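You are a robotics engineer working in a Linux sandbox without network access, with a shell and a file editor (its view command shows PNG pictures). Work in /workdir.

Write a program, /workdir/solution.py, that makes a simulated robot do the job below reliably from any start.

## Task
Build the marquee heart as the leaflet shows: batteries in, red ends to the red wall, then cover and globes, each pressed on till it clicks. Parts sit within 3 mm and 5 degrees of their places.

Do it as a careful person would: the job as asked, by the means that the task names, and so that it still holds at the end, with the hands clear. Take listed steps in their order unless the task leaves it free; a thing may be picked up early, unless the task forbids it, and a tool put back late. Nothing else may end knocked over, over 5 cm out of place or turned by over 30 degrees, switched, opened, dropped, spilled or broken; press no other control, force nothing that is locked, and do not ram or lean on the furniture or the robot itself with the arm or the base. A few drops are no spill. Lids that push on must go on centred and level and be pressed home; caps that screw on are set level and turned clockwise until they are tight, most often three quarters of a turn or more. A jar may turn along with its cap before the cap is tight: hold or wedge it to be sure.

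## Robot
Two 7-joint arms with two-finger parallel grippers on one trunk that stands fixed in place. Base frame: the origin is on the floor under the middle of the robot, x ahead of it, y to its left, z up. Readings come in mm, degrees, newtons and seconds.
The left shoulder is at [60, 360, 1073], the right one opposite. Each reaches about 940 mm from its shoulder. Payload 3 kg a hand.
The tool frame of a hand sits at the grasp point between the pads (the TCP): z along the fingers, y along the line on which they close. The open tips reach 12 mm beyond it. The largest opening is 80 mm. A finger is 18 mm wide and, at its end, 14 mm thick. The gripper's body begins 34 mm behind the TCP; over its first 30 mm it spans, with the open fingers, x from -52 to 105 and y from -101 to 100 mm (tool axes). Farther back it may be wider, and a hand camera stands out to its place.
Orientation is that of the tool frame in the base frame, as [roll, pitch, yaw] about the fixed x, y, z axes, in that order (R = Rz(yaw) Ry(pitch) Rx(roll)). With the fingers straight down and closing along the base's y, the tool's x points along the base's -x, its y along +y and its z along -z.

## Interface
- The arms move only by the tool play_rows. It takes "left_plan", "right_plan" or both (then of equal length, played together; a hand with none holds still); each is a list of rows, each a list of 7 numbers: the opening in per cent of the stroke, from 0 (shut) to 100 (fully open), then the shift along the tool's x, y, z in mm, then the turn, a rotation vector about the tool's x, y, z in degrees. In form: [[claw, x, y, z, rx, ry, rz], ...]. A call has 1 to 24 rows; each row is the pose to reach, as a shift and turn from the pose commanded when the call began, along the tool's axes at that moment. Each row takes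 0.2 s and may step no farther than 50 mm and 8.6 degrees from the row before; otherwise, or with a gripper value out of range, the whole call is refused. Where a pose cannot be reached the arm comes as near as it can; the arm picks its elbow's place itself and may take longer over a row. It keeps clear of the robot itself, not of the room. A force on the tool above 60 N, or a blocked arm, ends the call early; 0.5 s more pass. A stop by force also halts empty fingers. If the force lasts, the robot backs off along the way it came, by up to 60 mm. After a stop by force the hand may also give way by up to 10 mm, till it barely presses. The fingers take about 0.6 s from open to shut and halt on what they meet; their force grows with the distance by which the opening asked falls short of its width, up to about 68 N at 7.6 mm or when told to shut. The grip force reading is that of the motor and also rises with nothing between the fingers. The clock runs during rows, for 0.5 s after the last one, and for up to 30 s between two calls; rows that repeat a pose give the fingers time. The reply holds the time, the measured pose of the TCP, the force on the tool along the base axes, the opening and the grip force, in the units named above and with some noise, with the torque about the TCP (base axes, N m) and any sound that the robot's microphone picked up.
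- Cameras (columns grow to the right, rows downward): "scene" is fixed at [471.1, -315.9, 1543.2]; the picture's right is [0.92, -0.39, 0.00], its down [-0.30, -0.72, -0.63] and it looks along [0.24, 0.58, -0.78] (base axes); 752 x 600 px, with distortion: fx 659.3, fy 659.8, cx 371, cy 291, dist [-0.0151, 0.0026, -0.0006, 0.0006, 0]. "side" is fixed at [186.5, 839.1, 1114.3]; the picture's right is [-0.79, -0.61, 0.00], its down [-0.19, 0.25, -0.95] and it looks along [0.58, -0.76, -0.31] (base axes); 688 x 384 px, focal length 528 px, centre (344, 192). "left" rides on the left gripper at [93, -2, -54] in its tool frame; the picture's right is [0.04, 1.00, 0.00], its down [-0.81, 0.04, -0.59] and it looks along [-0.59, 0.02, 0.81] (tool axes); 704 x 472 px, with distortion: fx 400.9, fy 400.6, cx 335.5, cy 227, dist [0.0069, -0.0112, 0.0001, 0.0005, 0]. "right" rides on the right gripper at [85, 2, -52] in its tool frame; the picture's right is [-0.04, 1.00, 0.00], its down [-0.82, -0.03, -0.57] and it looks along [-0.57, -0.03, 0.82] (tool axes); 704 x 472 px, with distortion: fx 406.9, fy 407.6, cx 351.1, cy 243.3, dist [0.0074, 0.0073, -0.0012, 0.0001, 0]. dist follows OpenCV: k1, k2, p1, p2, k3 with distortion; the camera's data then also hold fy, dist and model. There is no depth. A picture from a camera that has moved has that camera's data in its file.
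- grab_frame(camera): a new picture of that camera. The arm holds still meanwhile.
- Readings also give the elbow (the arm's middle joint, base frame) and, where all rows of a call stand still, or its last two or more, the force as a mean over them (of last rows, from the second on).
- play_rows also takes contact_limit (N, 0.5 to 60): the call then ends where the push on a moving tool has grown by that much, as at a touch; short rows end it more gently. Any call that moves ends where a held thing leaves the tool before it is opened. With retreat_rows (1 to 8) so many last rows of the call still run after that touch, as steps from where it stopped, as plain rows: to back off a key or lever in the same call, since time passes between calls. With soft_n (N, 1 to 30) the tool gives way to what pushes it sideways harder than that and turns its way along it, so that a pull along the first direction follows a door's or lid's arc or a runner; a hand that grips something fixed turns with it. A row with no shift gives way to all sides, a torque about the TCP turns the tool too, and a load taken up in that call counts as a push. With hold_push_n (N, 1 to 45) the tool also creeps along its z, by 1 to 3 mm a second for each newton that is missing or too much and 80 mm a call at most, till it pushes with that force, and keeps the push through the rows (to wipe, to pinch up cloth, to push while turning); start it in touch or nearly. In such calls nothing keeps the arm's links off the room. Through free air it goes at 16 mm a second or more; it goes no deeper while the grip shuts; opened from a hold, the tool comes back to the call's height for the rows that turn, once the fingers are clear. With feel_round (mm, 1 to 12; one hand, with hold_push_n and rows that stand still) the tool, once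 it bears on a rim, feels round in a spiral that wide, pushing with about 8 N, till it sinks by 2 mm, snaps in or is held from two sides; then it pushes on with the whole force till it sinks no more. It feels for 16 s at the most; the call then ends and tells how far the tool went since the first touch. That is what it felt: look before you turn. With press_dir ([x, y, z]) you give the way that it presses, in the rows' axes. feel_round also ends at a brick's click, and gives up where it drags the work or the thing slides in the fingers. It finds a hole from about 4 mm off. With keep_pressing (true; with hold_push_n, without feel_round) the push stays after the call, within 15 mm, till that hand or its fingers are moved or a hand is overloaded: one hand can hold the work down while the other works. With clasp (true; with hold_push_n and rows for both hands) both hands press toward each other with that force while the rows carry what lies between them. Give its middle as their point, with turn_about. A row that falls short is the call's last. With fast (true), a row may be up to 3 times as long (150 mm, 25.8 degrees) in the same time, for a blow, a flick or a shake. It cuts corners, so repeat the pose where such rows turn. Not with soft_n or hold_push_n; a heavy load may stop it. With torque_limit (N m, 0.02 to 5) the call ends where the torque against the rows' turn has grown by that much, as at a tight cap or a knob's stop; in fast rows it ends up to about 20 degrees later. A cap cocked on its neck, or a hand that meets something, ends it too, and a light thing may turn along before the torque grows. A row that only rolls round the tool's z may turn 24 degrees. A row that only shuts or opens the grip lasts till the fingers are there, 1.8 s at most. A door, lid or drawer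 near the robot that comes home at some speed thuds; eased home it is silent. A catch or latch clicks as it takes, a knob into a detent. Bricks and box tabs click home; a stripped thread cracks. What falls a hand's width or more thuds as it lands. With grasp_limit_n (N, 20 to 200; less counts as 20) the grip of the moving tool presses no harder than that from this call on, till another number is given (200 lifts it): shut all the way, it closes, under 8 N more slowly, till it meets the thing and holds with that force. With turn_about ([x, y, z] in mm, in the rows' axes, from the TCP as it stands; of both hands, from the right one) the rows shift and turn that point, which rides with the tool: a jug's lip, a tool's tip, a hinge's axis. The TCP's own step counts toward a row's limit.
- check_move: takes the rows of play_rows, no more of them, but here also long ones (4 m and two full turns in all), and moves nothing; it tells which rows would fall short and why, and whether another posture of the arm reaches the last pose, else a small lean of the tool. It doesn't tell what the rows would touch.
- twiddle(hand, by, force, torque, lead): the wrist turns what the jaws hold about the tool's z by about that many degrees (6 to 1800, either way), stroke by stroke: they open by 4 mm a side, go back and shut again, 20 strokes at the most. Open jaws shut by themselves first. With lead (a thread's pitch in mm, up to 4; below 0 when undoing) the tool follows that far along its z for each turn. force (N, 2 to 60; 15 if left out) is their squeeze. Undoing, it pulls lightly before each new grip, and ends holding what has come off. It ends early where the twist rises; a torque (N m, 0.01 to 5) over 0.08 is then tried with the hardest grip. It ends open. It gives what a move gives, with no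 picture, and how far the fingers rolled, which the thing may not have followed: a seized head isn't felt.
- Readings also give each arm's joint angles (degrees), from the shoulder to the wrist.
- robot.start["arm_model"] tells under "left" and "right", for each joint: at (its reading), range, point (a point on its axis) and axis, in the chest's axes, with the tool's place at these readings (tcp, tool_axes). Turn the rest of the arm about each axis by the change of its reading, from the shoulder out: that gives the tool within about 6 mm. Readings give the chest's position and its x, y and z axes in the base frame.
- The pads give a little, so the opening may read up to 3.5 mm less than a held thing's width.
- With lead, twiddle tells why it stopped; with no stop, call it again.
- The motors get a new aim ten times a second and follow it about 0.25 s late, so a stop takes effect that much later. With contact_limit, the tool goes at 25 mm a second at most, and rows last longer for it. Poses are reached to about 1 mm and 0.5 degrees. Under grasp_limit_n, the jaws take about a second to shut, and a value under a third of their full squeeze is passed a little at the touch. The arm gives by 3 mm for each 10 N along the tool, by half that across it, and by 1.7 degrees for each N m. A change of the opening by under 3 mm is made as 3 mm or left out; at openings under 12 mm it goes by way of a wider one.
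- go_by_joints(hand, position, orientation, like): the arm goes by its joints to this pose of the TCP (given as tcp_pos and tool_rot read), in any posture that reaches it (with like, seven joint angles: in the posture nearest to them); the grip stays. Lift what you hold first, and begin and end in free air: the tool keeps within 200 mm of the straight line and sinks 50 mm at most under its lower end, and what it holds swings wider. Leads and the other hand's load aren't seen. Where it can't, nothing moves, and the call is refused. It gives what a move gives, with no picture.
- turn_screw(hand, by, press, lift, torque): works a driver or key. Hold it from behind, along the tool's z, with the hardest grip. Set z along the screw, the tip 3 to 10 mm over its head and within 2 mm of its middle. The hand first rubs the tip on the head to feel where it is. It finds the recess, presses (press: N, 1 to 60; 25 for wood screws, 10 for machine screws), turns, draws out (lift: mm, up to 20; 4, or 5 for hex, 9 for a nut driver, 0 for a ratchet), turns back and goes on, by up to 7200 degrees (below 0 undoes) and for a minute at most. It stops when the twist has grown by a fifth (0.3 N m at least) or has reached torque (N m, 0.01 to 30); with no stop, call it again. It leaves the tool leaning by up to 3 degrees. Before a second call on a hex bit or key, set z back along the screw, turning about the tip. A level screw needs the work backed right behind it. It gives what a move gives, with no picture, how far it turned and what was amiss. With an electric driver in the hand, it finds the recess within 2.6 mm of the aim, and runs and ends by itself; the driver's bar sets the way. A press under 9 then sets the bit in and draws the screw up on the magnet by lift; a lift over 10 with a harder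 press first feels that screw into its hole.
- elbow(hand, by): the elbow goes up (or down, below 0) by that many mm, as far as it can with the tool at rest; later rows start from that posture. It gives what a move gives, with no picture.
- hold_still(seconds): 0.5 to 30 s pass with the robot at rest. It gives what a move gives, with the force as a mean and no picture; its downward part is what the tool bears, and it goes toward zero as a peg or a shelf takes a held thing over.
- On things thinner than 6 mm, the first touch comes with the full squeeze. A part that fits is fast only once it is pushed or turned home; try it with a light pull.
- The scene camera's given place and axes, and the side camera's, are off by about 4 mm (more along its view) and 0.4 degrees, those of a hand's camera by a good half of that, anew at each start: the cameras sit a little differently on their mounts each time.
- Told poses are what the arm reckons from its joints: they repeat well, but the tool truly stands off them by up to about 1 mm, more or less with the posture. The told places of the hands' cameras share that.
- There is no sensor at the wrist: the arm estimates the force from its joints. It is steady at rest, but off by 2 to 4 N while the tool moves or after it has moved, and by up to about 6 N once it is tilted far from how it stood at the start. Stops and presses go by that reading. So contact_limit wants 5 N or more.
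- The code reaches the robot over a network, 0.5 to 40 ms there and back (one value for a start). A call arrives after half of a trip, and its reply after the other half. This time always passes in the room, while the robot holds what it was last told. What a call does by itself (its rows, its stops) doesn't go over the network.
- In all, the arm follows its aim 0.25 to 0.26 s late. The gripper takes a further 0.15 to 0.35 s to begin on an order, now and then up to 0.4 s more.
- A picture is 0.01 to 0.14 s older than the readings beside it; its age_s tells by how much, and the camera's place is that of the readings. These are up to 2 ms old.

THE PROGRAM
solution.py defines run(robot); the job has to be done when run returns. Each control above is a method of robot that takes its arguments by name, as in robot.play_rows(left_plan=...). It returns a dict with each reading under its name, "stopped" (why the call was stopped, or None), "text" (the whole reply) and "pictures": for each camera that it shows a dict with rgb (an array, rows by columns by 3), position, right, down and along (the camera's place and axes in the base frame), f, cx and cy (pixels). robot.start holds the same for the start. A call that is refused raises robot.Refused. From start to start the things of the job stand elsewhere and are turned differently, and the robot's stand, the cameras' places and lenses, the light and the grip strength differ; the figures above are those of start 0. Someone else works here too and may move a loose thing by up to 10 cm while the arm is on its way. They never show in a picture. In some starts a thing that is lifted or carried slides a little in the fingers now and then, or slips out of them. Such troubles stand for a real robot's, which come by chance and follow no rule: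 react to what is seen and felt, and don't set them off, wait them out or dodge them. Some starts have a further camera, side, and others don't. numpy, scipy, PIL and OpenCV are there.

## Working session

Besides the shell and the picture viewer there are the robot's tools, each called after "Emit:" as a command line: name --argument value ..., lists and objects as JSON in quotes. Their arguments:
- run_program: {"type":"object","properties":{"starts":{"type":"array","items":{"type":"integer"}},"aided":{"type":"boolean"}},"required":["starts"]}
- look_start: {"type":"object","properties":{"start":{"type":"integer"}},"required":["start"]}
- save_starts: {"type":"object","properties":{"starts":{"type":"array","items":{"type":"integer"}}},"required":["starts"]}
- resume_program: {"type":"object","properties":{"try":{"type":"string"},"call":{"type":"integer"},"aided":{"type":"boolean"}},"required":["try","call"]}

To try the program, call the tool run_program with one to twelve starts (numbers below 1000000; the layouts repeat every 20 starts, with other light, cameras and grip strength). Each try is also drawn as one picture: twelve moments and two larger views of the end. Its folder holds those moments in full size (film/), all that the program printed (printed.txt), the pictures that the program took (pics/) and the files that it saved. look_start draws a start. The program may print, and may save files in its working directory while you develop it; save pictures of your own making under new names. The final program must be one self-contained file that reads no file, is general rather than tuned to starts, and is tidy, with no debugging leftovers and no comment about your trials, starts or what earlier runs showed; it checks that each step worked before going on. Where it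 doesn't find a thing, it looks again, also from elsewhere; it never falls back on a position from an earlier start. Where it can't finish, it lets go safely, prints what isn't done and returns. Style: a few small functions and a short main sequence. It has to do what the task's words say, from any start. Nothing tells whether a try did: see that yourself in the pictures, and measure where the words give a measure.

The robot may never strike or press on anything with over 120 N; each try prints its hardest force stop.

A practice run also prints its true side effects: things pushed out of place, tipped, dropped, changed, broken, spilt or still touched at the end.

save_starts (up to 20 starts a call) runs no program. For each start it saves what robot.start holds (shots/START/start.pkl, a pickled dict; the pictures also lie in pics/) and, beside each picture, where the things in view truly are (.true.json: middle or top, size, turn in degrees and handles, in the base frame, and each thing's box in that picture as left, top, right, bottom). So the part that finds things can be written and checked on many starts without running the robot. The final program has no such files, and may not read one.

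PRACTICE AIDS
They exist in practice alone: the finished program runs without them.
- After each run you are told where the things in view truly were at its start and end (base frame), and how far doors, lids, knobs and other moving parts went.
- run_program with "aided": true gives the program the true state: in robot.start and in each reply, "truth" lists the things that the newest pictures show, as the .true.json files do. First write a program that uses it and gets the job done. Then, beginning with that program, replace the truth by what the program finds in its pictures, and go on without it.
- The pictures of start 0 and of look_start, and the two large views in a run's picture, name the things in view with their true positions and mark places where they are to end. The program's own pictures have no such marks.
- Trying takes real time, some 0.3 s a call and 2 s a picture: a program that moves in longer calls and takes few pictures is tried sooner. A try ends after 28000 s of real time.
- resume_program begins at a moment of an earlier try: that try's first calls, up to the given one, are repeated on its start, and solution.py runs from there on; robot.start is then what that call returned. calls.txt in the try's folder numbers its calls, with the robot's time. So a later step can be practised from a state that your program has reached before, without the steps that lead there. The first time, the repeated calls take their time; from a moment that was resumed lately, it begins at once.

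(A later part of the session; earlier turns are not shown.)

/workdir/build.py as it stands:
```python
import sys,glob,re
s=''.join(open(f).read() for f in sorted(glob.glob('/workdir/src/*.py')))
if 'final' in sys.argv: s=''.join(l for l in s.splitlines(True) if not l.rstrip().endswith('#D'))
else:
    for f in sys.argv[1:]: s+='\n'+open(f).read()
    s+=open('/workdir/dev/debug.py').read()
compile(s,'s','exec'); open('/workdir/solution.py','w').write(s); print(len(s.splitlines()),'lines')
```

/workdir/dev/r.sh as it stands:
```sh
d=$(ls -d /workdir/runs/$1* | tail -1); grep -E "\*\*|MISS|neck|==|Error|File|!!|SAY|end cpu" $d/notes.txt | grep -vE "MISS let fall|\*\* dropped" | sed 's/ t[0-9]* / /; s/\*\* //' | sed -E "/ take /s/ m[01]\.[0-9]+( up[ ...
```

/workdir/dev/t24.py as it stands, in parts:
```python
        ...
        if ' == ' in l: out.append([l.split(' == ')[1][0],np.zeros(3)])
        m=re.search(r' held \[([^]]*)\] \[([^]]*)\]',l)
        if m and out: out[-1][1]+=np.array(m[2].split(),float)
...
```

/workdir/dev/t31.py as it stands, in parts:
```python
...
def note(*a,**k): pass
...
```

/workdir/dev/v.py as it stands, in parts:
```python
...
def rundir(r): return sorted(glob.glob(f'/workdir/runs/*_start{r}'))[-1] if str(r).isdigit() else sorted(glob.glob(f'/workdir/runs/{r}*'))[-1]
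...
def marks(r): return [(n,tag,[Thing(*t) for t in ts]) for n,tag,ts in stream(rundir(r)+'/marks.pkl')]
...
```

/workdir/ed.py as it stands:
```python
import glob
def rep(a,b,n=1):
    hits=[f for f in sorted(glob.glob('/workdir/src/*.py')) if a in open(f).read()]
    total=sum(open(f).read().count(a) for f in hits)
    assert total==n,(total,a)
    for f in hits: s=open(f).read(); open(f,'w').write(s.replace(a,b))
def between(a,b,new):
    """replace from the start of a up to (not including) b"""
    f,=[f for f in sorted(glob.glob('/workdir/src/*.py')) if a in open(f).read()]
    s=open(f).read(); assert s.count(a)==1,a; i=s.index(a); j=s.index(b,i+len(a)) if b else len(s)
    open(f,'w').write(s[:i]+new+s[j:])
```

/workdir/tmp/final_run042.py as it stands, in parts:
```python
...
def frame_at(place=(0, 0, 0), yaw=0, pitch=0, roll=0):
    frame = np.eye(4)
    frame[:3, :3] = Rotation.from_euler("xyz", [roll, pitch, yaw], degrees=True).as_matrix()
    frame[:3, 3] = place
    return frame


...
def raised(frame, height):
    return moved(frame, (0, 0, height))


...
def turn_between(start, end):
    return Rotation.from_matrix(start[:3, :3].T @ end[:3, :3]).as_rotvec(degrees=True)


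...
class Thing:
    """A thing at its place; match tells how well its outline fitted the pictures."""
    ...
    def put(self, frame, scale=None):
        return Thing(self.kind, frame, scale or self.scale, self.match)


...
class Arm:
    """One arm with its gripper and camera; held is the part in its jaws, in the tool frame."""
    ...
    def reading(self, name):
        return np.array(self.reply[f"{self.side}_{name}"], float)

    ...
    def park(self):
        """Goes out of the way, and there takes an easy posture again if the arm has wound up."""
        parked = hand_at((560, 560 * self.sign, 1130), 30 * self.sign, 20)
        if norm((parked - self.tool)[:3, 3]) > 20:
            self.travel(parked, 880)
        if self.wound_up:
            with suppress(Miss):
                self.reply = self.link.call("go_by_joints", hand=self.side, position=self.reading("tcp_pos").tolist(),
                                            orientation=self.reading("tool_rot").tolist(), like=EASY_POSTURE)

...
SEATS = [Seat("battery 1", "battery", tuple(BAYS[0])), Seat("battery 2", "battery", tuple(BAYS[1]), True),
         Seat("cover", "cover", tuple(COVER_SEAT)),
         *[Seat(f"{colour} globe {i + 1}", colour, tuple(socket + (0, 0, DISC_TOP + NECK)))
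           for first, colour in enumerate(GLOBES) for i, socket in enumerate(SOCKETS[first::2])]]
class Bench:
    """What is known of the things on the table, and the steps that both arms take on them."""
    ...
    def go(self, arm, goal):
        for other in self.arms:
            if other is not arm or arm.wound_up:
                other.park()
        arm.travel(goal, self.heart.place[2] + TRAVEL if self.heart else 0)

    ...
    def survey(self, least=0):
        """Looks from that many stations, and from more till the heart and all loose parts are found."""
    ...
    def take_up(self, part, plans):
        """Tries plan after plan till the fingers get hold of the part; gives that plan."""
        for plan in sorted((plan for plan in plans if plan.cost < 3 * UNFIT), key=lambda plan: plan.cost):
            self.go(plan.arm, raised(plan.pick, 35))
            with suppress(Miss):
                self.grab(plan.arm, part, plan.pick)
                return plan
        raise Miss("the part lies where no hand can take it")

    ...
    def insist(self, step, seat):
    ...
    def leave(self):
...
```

View /workdir/tmp/a.png

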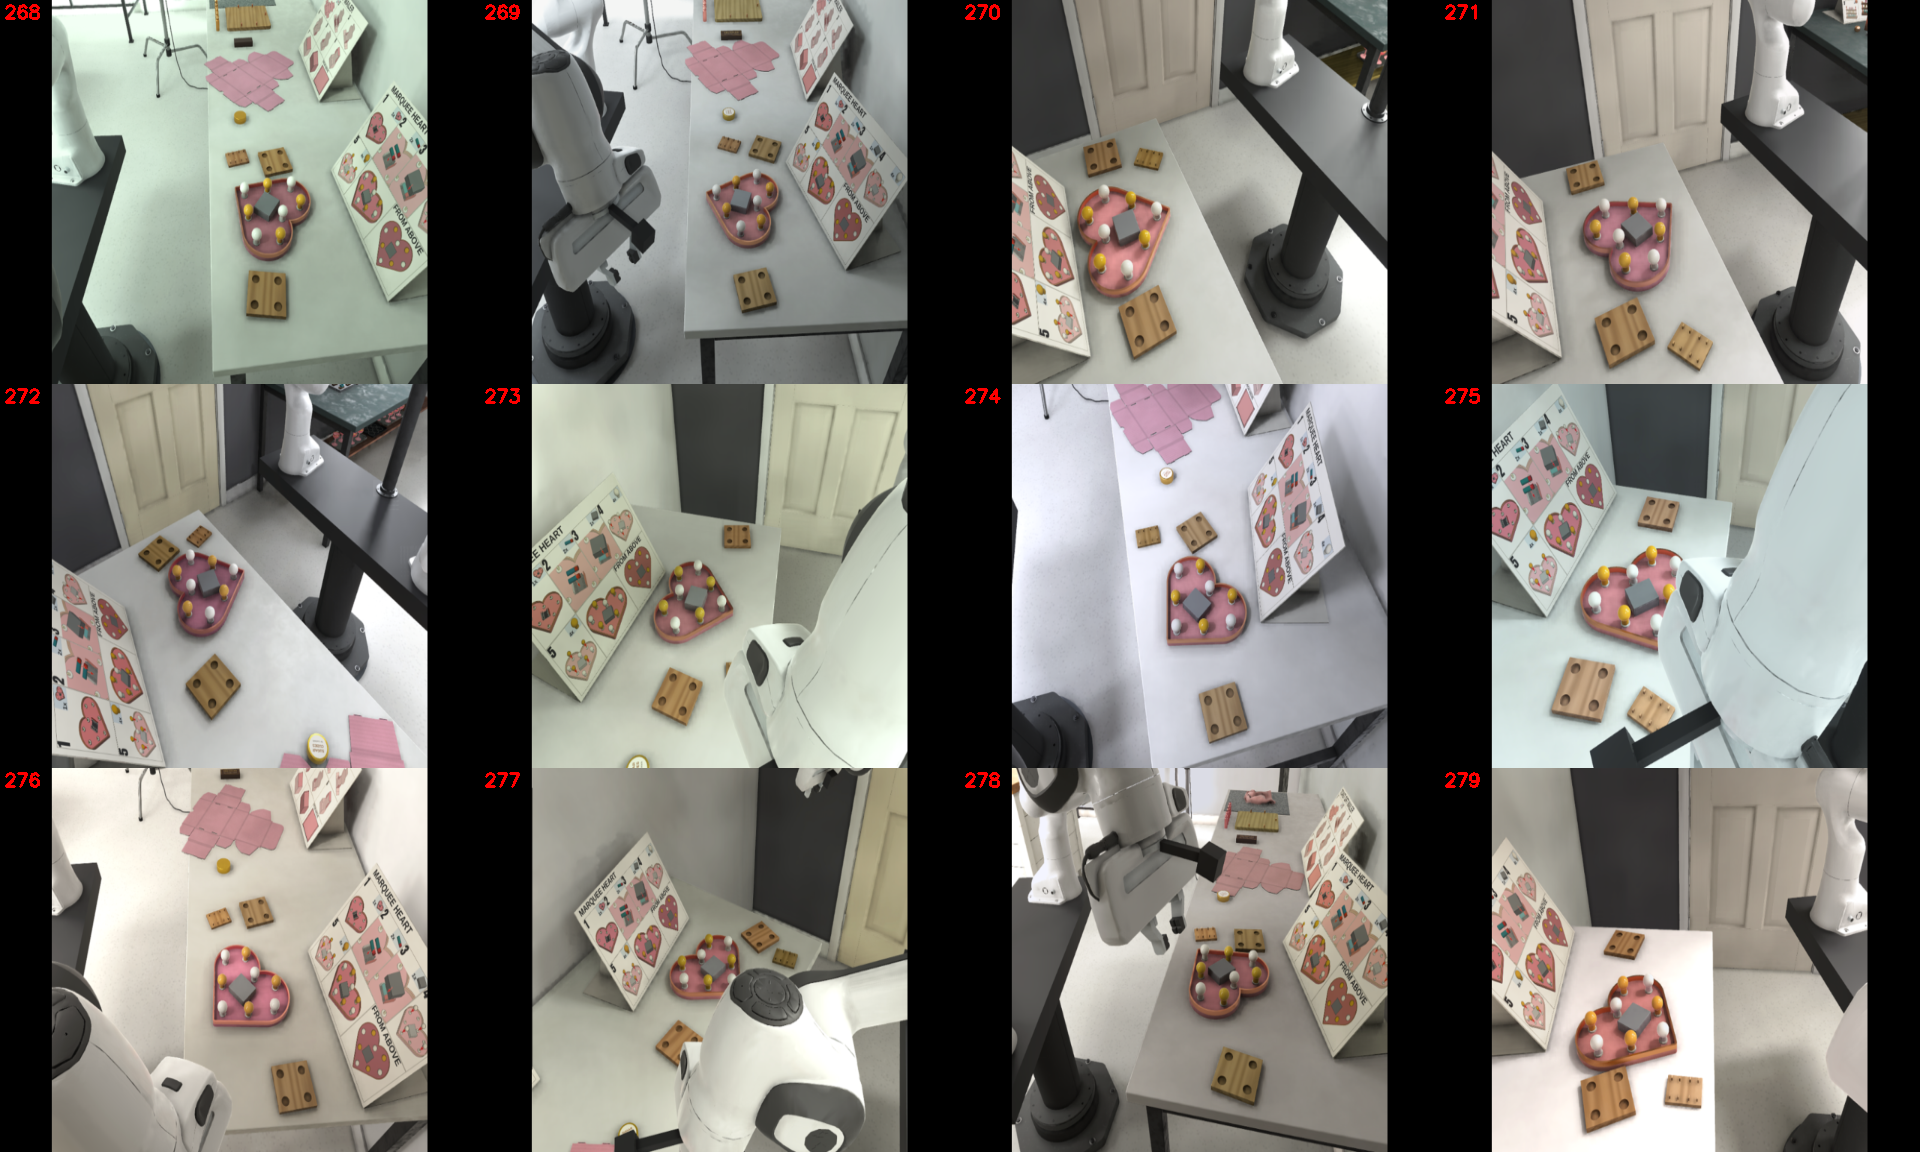

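Emit:
resume_program --try "042_start274" --call 1

```text
start 274: the program ran to its end; ended at 1068 s after 762 calls; force stops 0; side effects: none; picture: runs/044_start274/film.png
truly, at the start (base frame, mm): battery middle [586.0, 243.0, 754.0], turned -89.0 degrees; battery middle [625.0, 244.0, 754.0], turned -89.0 degrees; battery cover middle [613.0, -159.0, 750.0], turned 8.0 degrees; white globe middle [724.0, 239.0, 764.0], turned -148.0 degrees; white globe middle [699.0, -213.0, 764.0], turned -20.0 degrees; white globe middle [799.0, 208.0, 764.0], turned 159.0 degrees; white globe middle [756.0, -210.0, 764.0], turned -86.0 degrees; gold globe middle [746.0, 186.0, 764.0], turned 121.0 degrees; gold globe middle [702.0, -270.0, 764.0], turned 123.0 degrees; gold globe middle [760.0, -267.0, 764.0], turned -86.0 degrees; gold globe middle [778.0, 261.0, 764.0], turned -96.0 degrees; battery rest middle [605.0, 244.0, 747.0], turned -89.0 degrees; globe holder middle [762.0, 224.0, 745.0], turned -68.0 degrees; marquee heart middle [712.0, -3.0, 752.0], turned -54.0 degrees; globe holder middle [729.0, -240.0, 745.0], turned -87.0 degrees; sugar tin middle [699.0, 444.0, 749.0], turned -137.0 degrees
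truly, at the end (base frame, mm): battery middle [706.0, -10.0, 761.0], turned -54.0 degrees; battery middle [728.0, 5.0, 761.0], turned -54.0 degrees; battery cover middle [717.0, -2.0, 762.0], turned -54.0 degrees; white globe middle [651.0, -50.0, 773.0], turned -172.0 degrees; white globe middle [761.0, 29.0, 773.0], turned 1.0 degrees; white globe middle [681.0, 95.0, 773.0], turned 135.0 degrees; white globe middle [799.0, -67.0, 773.0], turned -173.0 degrees; gold globe middle [824.0, 111.0, 752.0], turned -21.0 degrees; gold globe middle [818.0, -5.0, 773.0], turned 145.0 degrees; gold globe middle [661.0, 23.0, 773.0], turned -52.0 degrees; gold globe middle [724.0, -64.0, 773.0], turned -6.0 degrees; pink mailer right front ear middle [634.0, 596.0, 741.0], turned to -0.0 degrees (shut 90.0, open 0.0); pink mailer front wall middle [593.0, 705.0, 741.0], turned to 0.0 degrees (shut 90.0, open 0.0); sugar tin middle [699.0, 444.0, 749.0], turned -137.0 degrees; pink mailer right outer wall middle [724.0, 617.0, 741.0], turned to -0.0 degrees (shut 90.0, open 0.0); pink mailer right wall top middle [736.0, 583.0, 741.0], turned to 0.0 degrees (shut 90.0, open 0.0)
truly, parts that move: pink mailer right inner wall turns from 90 (shut) to 0 (open) degrees: 0 at the start, 0 to 0 on the way, 0 at the end; pink mailer right front ear turns from 90 (shut) to 0 (open) degrees: -0 at the start, -0 to -0 on the way, -0 at the end; pink mailer front wall turns from 90 (shut) to 0 (open) degrees: 0 at the start, 0 to 0 on the way, 0 at the end; pink mailer right outer wall turns from 90 (shut) to 0 (open) degrees: -0 at the start, -0 to -0 on the way, -0 at the end; pink mailer right wall top turns from 90 (shut) to 0 (open) degrees: 0 at the start, 0 to 0 on the way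, 0 at the end
battery 2: let fall
cover: let fall
white globe 2: let fall
gold globe 1: let fall
gold globe 3: let fall
gold globe 3: the left hand falls short
gold globe 3: the left hand falls short
gold globe 3: the left hand falls short
gold globe 3: the left hand falls short
Done: all 10 parts have clicked home.
```

```bash
cd /workdir && cp tmp/final_run042.py solution.py; sh dev/r.sh 044 | tail -28; c=$(grep -m1 "falls short" runs/044*/notes.txt | cut -d' ' -f1); grep -B12 -A3 "^$c " runs/044*/moves.txt | cut -c1-190
```

```text
c481 neck gold[741.3 262.8 764.9] y118.3 m1.00 up[-5.1 8.2 2.6]
c481 lies gold[741.3 262.8 764.9] y118.3 m0.88 up[-5.1 8.2 2.6] #66 #67
c481 take 39.0 left gold[718.4 -2.5 796.3] y0.0 129.9 559.0 [-30.0 0.00] 27.7 [-0.00 0.00 5.7]
c509 neck gold[719.4 -1.6 797.1] y70.4 m0.40 up[-2.7 -5.5 -7.9]
c509 lies gold[719.4 -1.6 797.1] y0.0 m0.97 #69 #70
c509 take 0.39 left seat 13.8 607.7 [20.0 -0.00] 27.7 [0.00 0.00 5.2]
c536 == gold globe 2 right 1.6 [[8.0 500.8] [3.8 681.2]] 26.0
c567 == gold globe 3 left 0.06 [[14.2 571.1] [11.7 595.3]] 20.0
c585 let fall at 0.82
c605 neck gold[826.7 114.9 753.6] y60.2 m1.00 up[4.1 8.7 2.5]
c605 lies gold[826.7 114.9 753.6] y60.2 m0.92 up[4.1 8.7 2.5] #82 #83
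c605 take 87.5 left gold[717.8 -2.6 786.4] y28.5 202.1 700.5 [-10.0 0.00] 47.8 [5.9 0.00 3.9]
c608 MISS the left hand falls short
c634 neck gold[826.5 115.1 753.4] y69.2 m1.00 up[4.1 8.7 2.6]
c634 lies gold[826.5 115.1 753.4] y69.2 m0.94 up[4.1 8.7 2.6] #89 #90
c634 take 97.6 left gold[717.5 -2.2 786.4] y28.6 202.7 700.4 [-10.0 0.00] 47.7 [5.9 -0.00 3.9]
c637 MISS the left hand falls short
c673 neck gold[826.8 115.1 753.5] y51.8 m1.00 up[4.1 8.7 2.6]
c673 lies gold[826.8 115.1 753.5] y51.8 m0.92 up[4.1 8.7 2.6] #98 #99
c673 take 78.3 left gold[718.0 -2.5 786.4] y28.5 201.7 695.0 [-10.0 0.00] 47.9 [0.00 0.00 5.0]
c676 MISS the left hand falls short
c723 neck gold[826.7 115.0 753.3] y62.4 m0.98 up[4.1 8.7 2.6]
c723 lies gold[826.7 115.0 753.3] y62.4 m0.91 up[4.1 8.7 2.6] #110 #111
c723 take 88.2 left gold[717.5 -2.0 786.4] y28.6 202.2 700.6 [-10.0 0.00] 47.8 [5.9 0.00 3.9]
c726 MISS the left hand falls short
c726 GAVE UP gold globe 3
c726 == gold globe 4 right 0.21 [[22.6 571.5] [11.7 573.1]] 20.0
c762 end cpu 103.2
c586 t803.2 l 1 [0.00 -0.00 0.00 0.00 0.00 0.00 0.00]  -> [746.0 90.7 844.4] [179.9 -20.1 -2.1] [-0.10 0.60 1.20] 0.00 j7 -162.1  
c587 t804.7 l 1 [100.0 0.00 0.00 -0.00 0.00 0.00 0.00]  -> [746.0 90.7 844.4] [179.9 -20.1 -2.1] [-0.10 0.40 1.20] 80.2 j7 -162.1  
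c588 t806.6 l 7 [100.0 17.2 0.08 -47.0 0.00 0.00 0.00]  -> [745.4 90.8 894.7] [179.9 -20.1 -2.1] [-0.10 -0.30 -0.70] 80.2 j7 -162.4  
c591 t809.8 l 8 [100.0 31.6 -116.7 -260.5 1.04 12.9 -1.9]  -> [691.2 210.0 1149.7] [-179.8 -32.9 -0.20] [0.10 -2.2 1.30] 80.2 j7 -156.0  
c594 t814.8 l 7 [100.0 -76.9 120.3 224.5 -10.9 -4.8 18.3]  -> [748.6 89.9 920.3] [180.0 -28.0 -21.1] [0.10 -0.40 2.6] 80.2 j7 -190.8  
c597 t819.1 l 3 [100.0 23.8 -8.5 97.5 1.7 0.00 -3.1]  -> [813.3 73.1 845.1] [180.0 -28.0 -18.0] [3.0 1.5 -0.10] 80.2 j7 -185.5  
c598 t820.0 l 2 [100.0 -12.4 -0.16 24.0 0.17 0.00 -0.32]  -> [814.2 73.1 819.2] [179.9 -28.1 -17.4] [0.80 0.10 1.40] 80.2 j7 -186.3  
c601 t822.0 l 2 [100.0 12.8 0.00 -23.9 0.00 0.00 0.00]  -> [813.8 72.9 845.3] [-180.0 -28.1 -17.5] [1.10 -2.2 0.40] 80.2 j7 -185.6  
c602 t823.9 l 3 [100.0 -0.20 -90.2 0.45 -0.06 -0.10 0.12]  -> [841.1 158.4 844.7] [-180.0 -28.1 -17.5] [0.60 -1.20 1.6] 80.2 j7 -193.6  
c603 t825.5 l 2 [100.0 -12.8 -0.45 23.4 -0.06 -0.10 0.12]  -> [840.7 159.8 817.6] [-180.0 -28.1 -17.5] [0.00 -1.5 1.00] 80.2 j7 -191.7  
c606 t829.2 l 2 [100.0 12.9 0.00 -24.1 0.00 0.00 0.00]  -> [840.9 159.9 844.8] [-180.0 -28.0 -17.5] [0.60 -1.10 2.1] 80.2 j7 -191.0  
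c607 t832.9 l 20 [100.0 2.6 28.3 1.38 35.2 -13.2 -121.8]  -> [834.8 140.2 845.5] [-179.8 -10.8 73.8] [-0.60 0.00 3.2] 80.2 j7 -90.3  
c608 t833.6 l 18 [100.0 -24.4 4.0 -4.0 0.64 -14.1 -111.1]  -> [832.7 139.3 845.4] [-179.8 -10.3 76.8] [-0.80 0.40 2.4] 80.2 j7 -87.5  
c609 t837.0 l 14 [100.0 90.1 -156.1 -292.7 -28.7 19.3 71.8]  -> [690.1 211.9 1149.9] [179.8 -33.1 -0.20] [1.9 -0.20 1.20] 80.2 j7 -156.5  
c612 t841.9 l 10 [100.0 -119.9 -347.8 -55.6 13.6 -12.8 -26.9]  -> [559.3 559.7 1129.9] [-179.9 -19.9 30.1] [0.30 -0.80 1.7] 80.2 j7 -150.5  
c613 t844.6 r 10 [41.5 -52.2 -367.3 -38.4 13.4 12.7 -26.9]  -> [689.6 -208.9 1149.4] [179.6 -33.2 0.20] [0.00 0.20 -0.70] 33.1 j7 -154.4  
```

```bash
cd /workdir && grep "shift\|measured" runs/044*/notes.txt; grep " heart heart" runs/044*/notes.txt | tail -1; sed -n '604,610p' runs/044*/calls.txt; python3 - <<'E'
from ed import *
rep('''            self.go(plan.arm, raised(plan.pick, 35))
            with suppress(Miss):
''','''            with suppress(Miss):
                self.go(plan.arm, raised(plan.pick, 35))
''')
import sys,re; sys.path.insert(0,'dev')
from v import *
H=[ts[0] for n,tag,ts in marks('044_') if tag=='heart' and n<82][-1]
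S=[[list(map(float,x.split())) for x in re.findall(r'\[([^]]*)\]',l)] for l in open(rundir('044_')+'/notes.txt') if ' shift ' in l]
open('dev/m13.py','w').write(f'''
_play = Arm.play
def _play2(self, frames, **k):
    ok = _play(self, frames, **k)
    if norm((frames[-1] - self.tool)[:3, 3]) > 8 and not k or norm(turn_between(frames[-1], self.tool)) > 10: note("** short", self.reply["text"][:420].replace(chr(10), " "), self.reading("joint angles"))
    return ok
Arm.play = _play2
def run(robot):
    b = Bench(robot); b.heart = Thing("heart", np.array({H.frame.tolist()}), {H.scale}); b.red_side = 0
    for arm, s in zip(b.arms, {S}): arm.shift, arm.cast = np.array(s[0]), np.array(s[2])
    b.done = SEATS[:9]; b.link.clicks = 9; b.astray = Thing("gold", frame_at((800, 100, 800)), b.heart.scale); b.home = b.astray.put(frame_at((746, 186, 769)))
    b.survey(); b.insist(b.install, SEATS[9]); b.leave()
''')
E
python3 build.py dev/m13.py
```

```text
c11 t13 shift left [1.8 -0.24 -0.21] [0] [0.92 1.00 1.03]
c20 t23 shift right [0.74 0.55 1.8] [0] [0.99 1.00 1.01]
c30 t37 measured heart[713.0 -2.3 740.5] y-54.0 m0.93 s0.977 red 0  #8 #9
c751 t1052 heart heart[714.7 -4.1 740.1] y-54.2 m0.95 s0.977 [-0.02 -0.05 -0.29] #115
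604 825.5 s play_rows
605 826.5 s hold_still
606 826.6 s grab_frame
607 829.2 s play_rows
608 832.9 s play_rows
609 833.6 s play_rows
610 837.0 s play_rows
1271 lines
```

Emit:
resume_program --try "044_start274" --call 595

```text
start 274: the program ran to its end; ended at 1003 s after 116 calls; force stops 0; side effects: none; picture: runs/045_start274/film.png
truly, at the start (base frame, mm): battery middle [586.0, 243.0, 754.0], turned -89.0 degrees; battery middle [625.0, 244.0, 754.0], turned -89.0 degrees; battery cover middle [613.0, -159.0, 750.0], turned 8.0 degrees; white globe middle [724.0, 239.0, 764.0], turned -148.0 degrees; white globe middle [699.0, -213.0, 764.0], turned -20.0 degrees; white globe middle [799.0, 208.0, 764.0], turned 159.0 degrees; white globe middle [756.0, -210.0, 764.0], turned -86.0 degrees; gold globe middle [746.0, 186.0, 764.0], turned 121.0 degrees; gold globe middle [702.0, -270.0, 764.0], turned 123.0 degrees; gold globe middle [760.0, -267.0, 764.0], turned -86.0 degrees; gold globe middle [778.0, 261.0, 764.0], turned -96.0 degrees; battery rest middle [605.0, 244.0, 747.0], turned -89.0 degrees; globe holder middle [762.0, 224.0, 745.0], turned -68.0 degrees; marquee heart middle [712.0, -3.0, 752.0], turned -54.0 degrees; globe holder middle [729.0, -240.0, 745.0], turned -87.0 degrees; sugar tin middle [699.0, 444.0, 749.0], turned -137.0 degrees
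truly, at the end (base frame, mm): battery middle [707.0, -10.0, 761.0], turned -54.0 degrees; battery middle [729.0, 5.0, 761.0], turned -54.0 degrees; battery cover middle [718.0, -2.0, 762.0], turned -54.0 degrees; white globe middle [652.0, -50.0, 773.0], turned -172.0 degrees; white globe middle [761.0, 29.0, 773.0], turned 1.0 degrees; white globe middle [681.0, 95.0, 773.0], turned 135.0 degrees; white globe middle [799.0, -67.0, 773.0], turned -173.0 degrees; gold globe middle [747.0, 94.0, 773.0], turned -118.0 degrees; gold globe middle [819.0, -5.0, 773.0], turned 145.0 degrees; gold globe middle [760.0, -267.0, 764.0], turned -86.0 degrees; gold globe middle [725.0, -64.0, 773.0], turned -6.0 degrees; pink mailer right front ear middle [634.0, 596.0, 741.0], turned to -0.0 degrees (shut 90.0, open 0.0); pink mailer front wall middle [593.0, 705.0, 741.0], turned to 0.0 degrees (shut 90.0, open 0.0); sugar tin middle [699.0, 444.0, 749.0], turned -137.0 degrees; pink mailer right outer wall middle [724.0, 617.0, 741.0], turned to -0.0 degrees (shut 90.0, open 0.0); pink mailer right wall top middle [736.0, 583.0, 741.0], turned to 0.0 degrees (shut 90.0, open 0.0)
truly, parts that move: pink mailer right inner wall turns from 90 (shut) to 0 (open) degrees: 0 at the start, 0 to 0 on the way, 0 at the end; pink mailer right front ear turns from 90 (shut) to 0 (open) degrees: -0 at the start, -0 to -0 on the way, -0 at the end; pink mailer front wall turns from 90 (shut) to 0 (open) degrees: 0 at the start, 0 to 0 on the way, 0 at the end; pink mailer right outer wall turns from 90 (shut) to 0 (open) degrees: -0 at the start, -0 to -0 on the way, -0 at the end; pink mailer right wall top turns from 90 (shut) to 0 (open) degrees: 0 at the start, 0 to 0 on the way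, 0 at the end
```

```bash
cd /workdir && cp tmp/final_run042.py solution.py; sh dev/r.sh 045 520 | head -30
```

```text
c52 neck gold[826.7 114.9 753.8] y57.9 m1.00 up[4.1 8.8 2.6]
c52 lies gold[826.7 114.9 753.8] y57.9 m0.93 up[4.1 8.8 2.6] #12 #13
c52 take 84.6 left gold[718.0 -2.5 786.4] y28.5 202.2 695.5 [-10.0 0.00] 47.9 [0.00 -0.00 5.0]
c54 short t: 904.6 left_tcp_pos: [831.1, 137.1, 844.6] left_tool_rot: [179.8, -9.6, 80.4] left_wrist_force: [0.7, 0.1, 0.0] left_ft_torque: [0.0, 0.01, -0.06] left_grip_width: 80.2 left_grip_force: 0.1 left_joint angles: [25.4, 79.2, -27.4, 25.9, 17.7, 78.4, -84.0] left_elbow: [369.1, 254.9, 1060.1] left hand out of reach, approached as far as the arm can: row 17 (row 17: the arm is stretched; short by 2.0 mm and 6.0 degrees)  [25.4 79.2 -27.4 25.9 17.7 78.4 -84.0]
c55 short t: 905.6 left_tcp_pos: [828.4, 137.1, 844.8] left_tool_rot: [179.7, -8.2, 86.7] left_wrist_force: [1.4, 1.1, 0.5] left_ft_torque: [0.06, 0.15, -0.04] left_grip_width: 80.2 left_grip_force: 0.1 left_joint angles: [24.1, 75.7, -19.5, 30.9, 11.2, 76.5, -77.3] left_elbow: [368.0, 252.2, 1076.0] left hand out of reach, approached as far as the arm can: row 2 (row 2: the arm is stretched; short by 3.0 mm and 6.0 degrees) r [24.1 75.7 -19.5 30.9 11.2 76.5 -77.3]
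c55 take 87.1 left gold[718.0 -2.5 786.4] y28.5 202.0 701.0 [-10.0 0.00] 47.9 [5.9 -0.00 3.9]
c56 short t: 906.5 left_tcp_pos: [826.8, 135.9, 844.6] left_tool_rot: [179.6, -7.3, 93.0] left_wrist_force: [-0.7, 1.2, 0.4] left_ft_torque: [-0.05, -0.13, -0.09] left_grip_width: 80.2 left_grip_force: 0.0 left_joint angles: [23.3, 77.3, -19.2, 27.7, 12.0, 78.4, -71.2] left_elbow: [370.1, 256.0, 1067.1] left hand out of reach, approached as far as the arm can: row 2 (row 2: the arm is stretched; short by 3.0 mm and 6.0 degrees [23.3 77.3 -19.2 27.7 12.0 78.4 -71.2]
c56 take 94.2 left gold[718.0 -2.5 786.4] y28.5 232.2 705.7 [-10.0 0.00] 36.6 [-0.00 -0.00 5.0]
c86 neck gold[727.0 -12.4 787.4] y-128.7 m0.98 up[-7.6 -6.0 2.4]
c86 lies gold[727.0 -12.4 787.4] y-128.7 m0.85 up[-7.6 -6.0 2.4] #15 #16
c86 take 13.4 right seat 165.1 574.7 [-44.9 -3.0] 27.7 [-0.00 0.00 5.7]
c116 end cpu 12.1
```

```bash
cd /workdir && python3 build.py final && diff solution.py tmp/final_run042.py; cp solution.py tmp/final_run046.py; grep -c "note(\|#D\|let fall" solution.py; md5sum solution.py
```

```text
1184 lines
998a999
>             self.go(plan.arm, raised(plan.pick, 35))
1000d1000
<                 self.go(plan.arm, raised(plan.pick, 35))
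0
114138d2a46e7a5d5c8bc395351eda1b  solution.py
```

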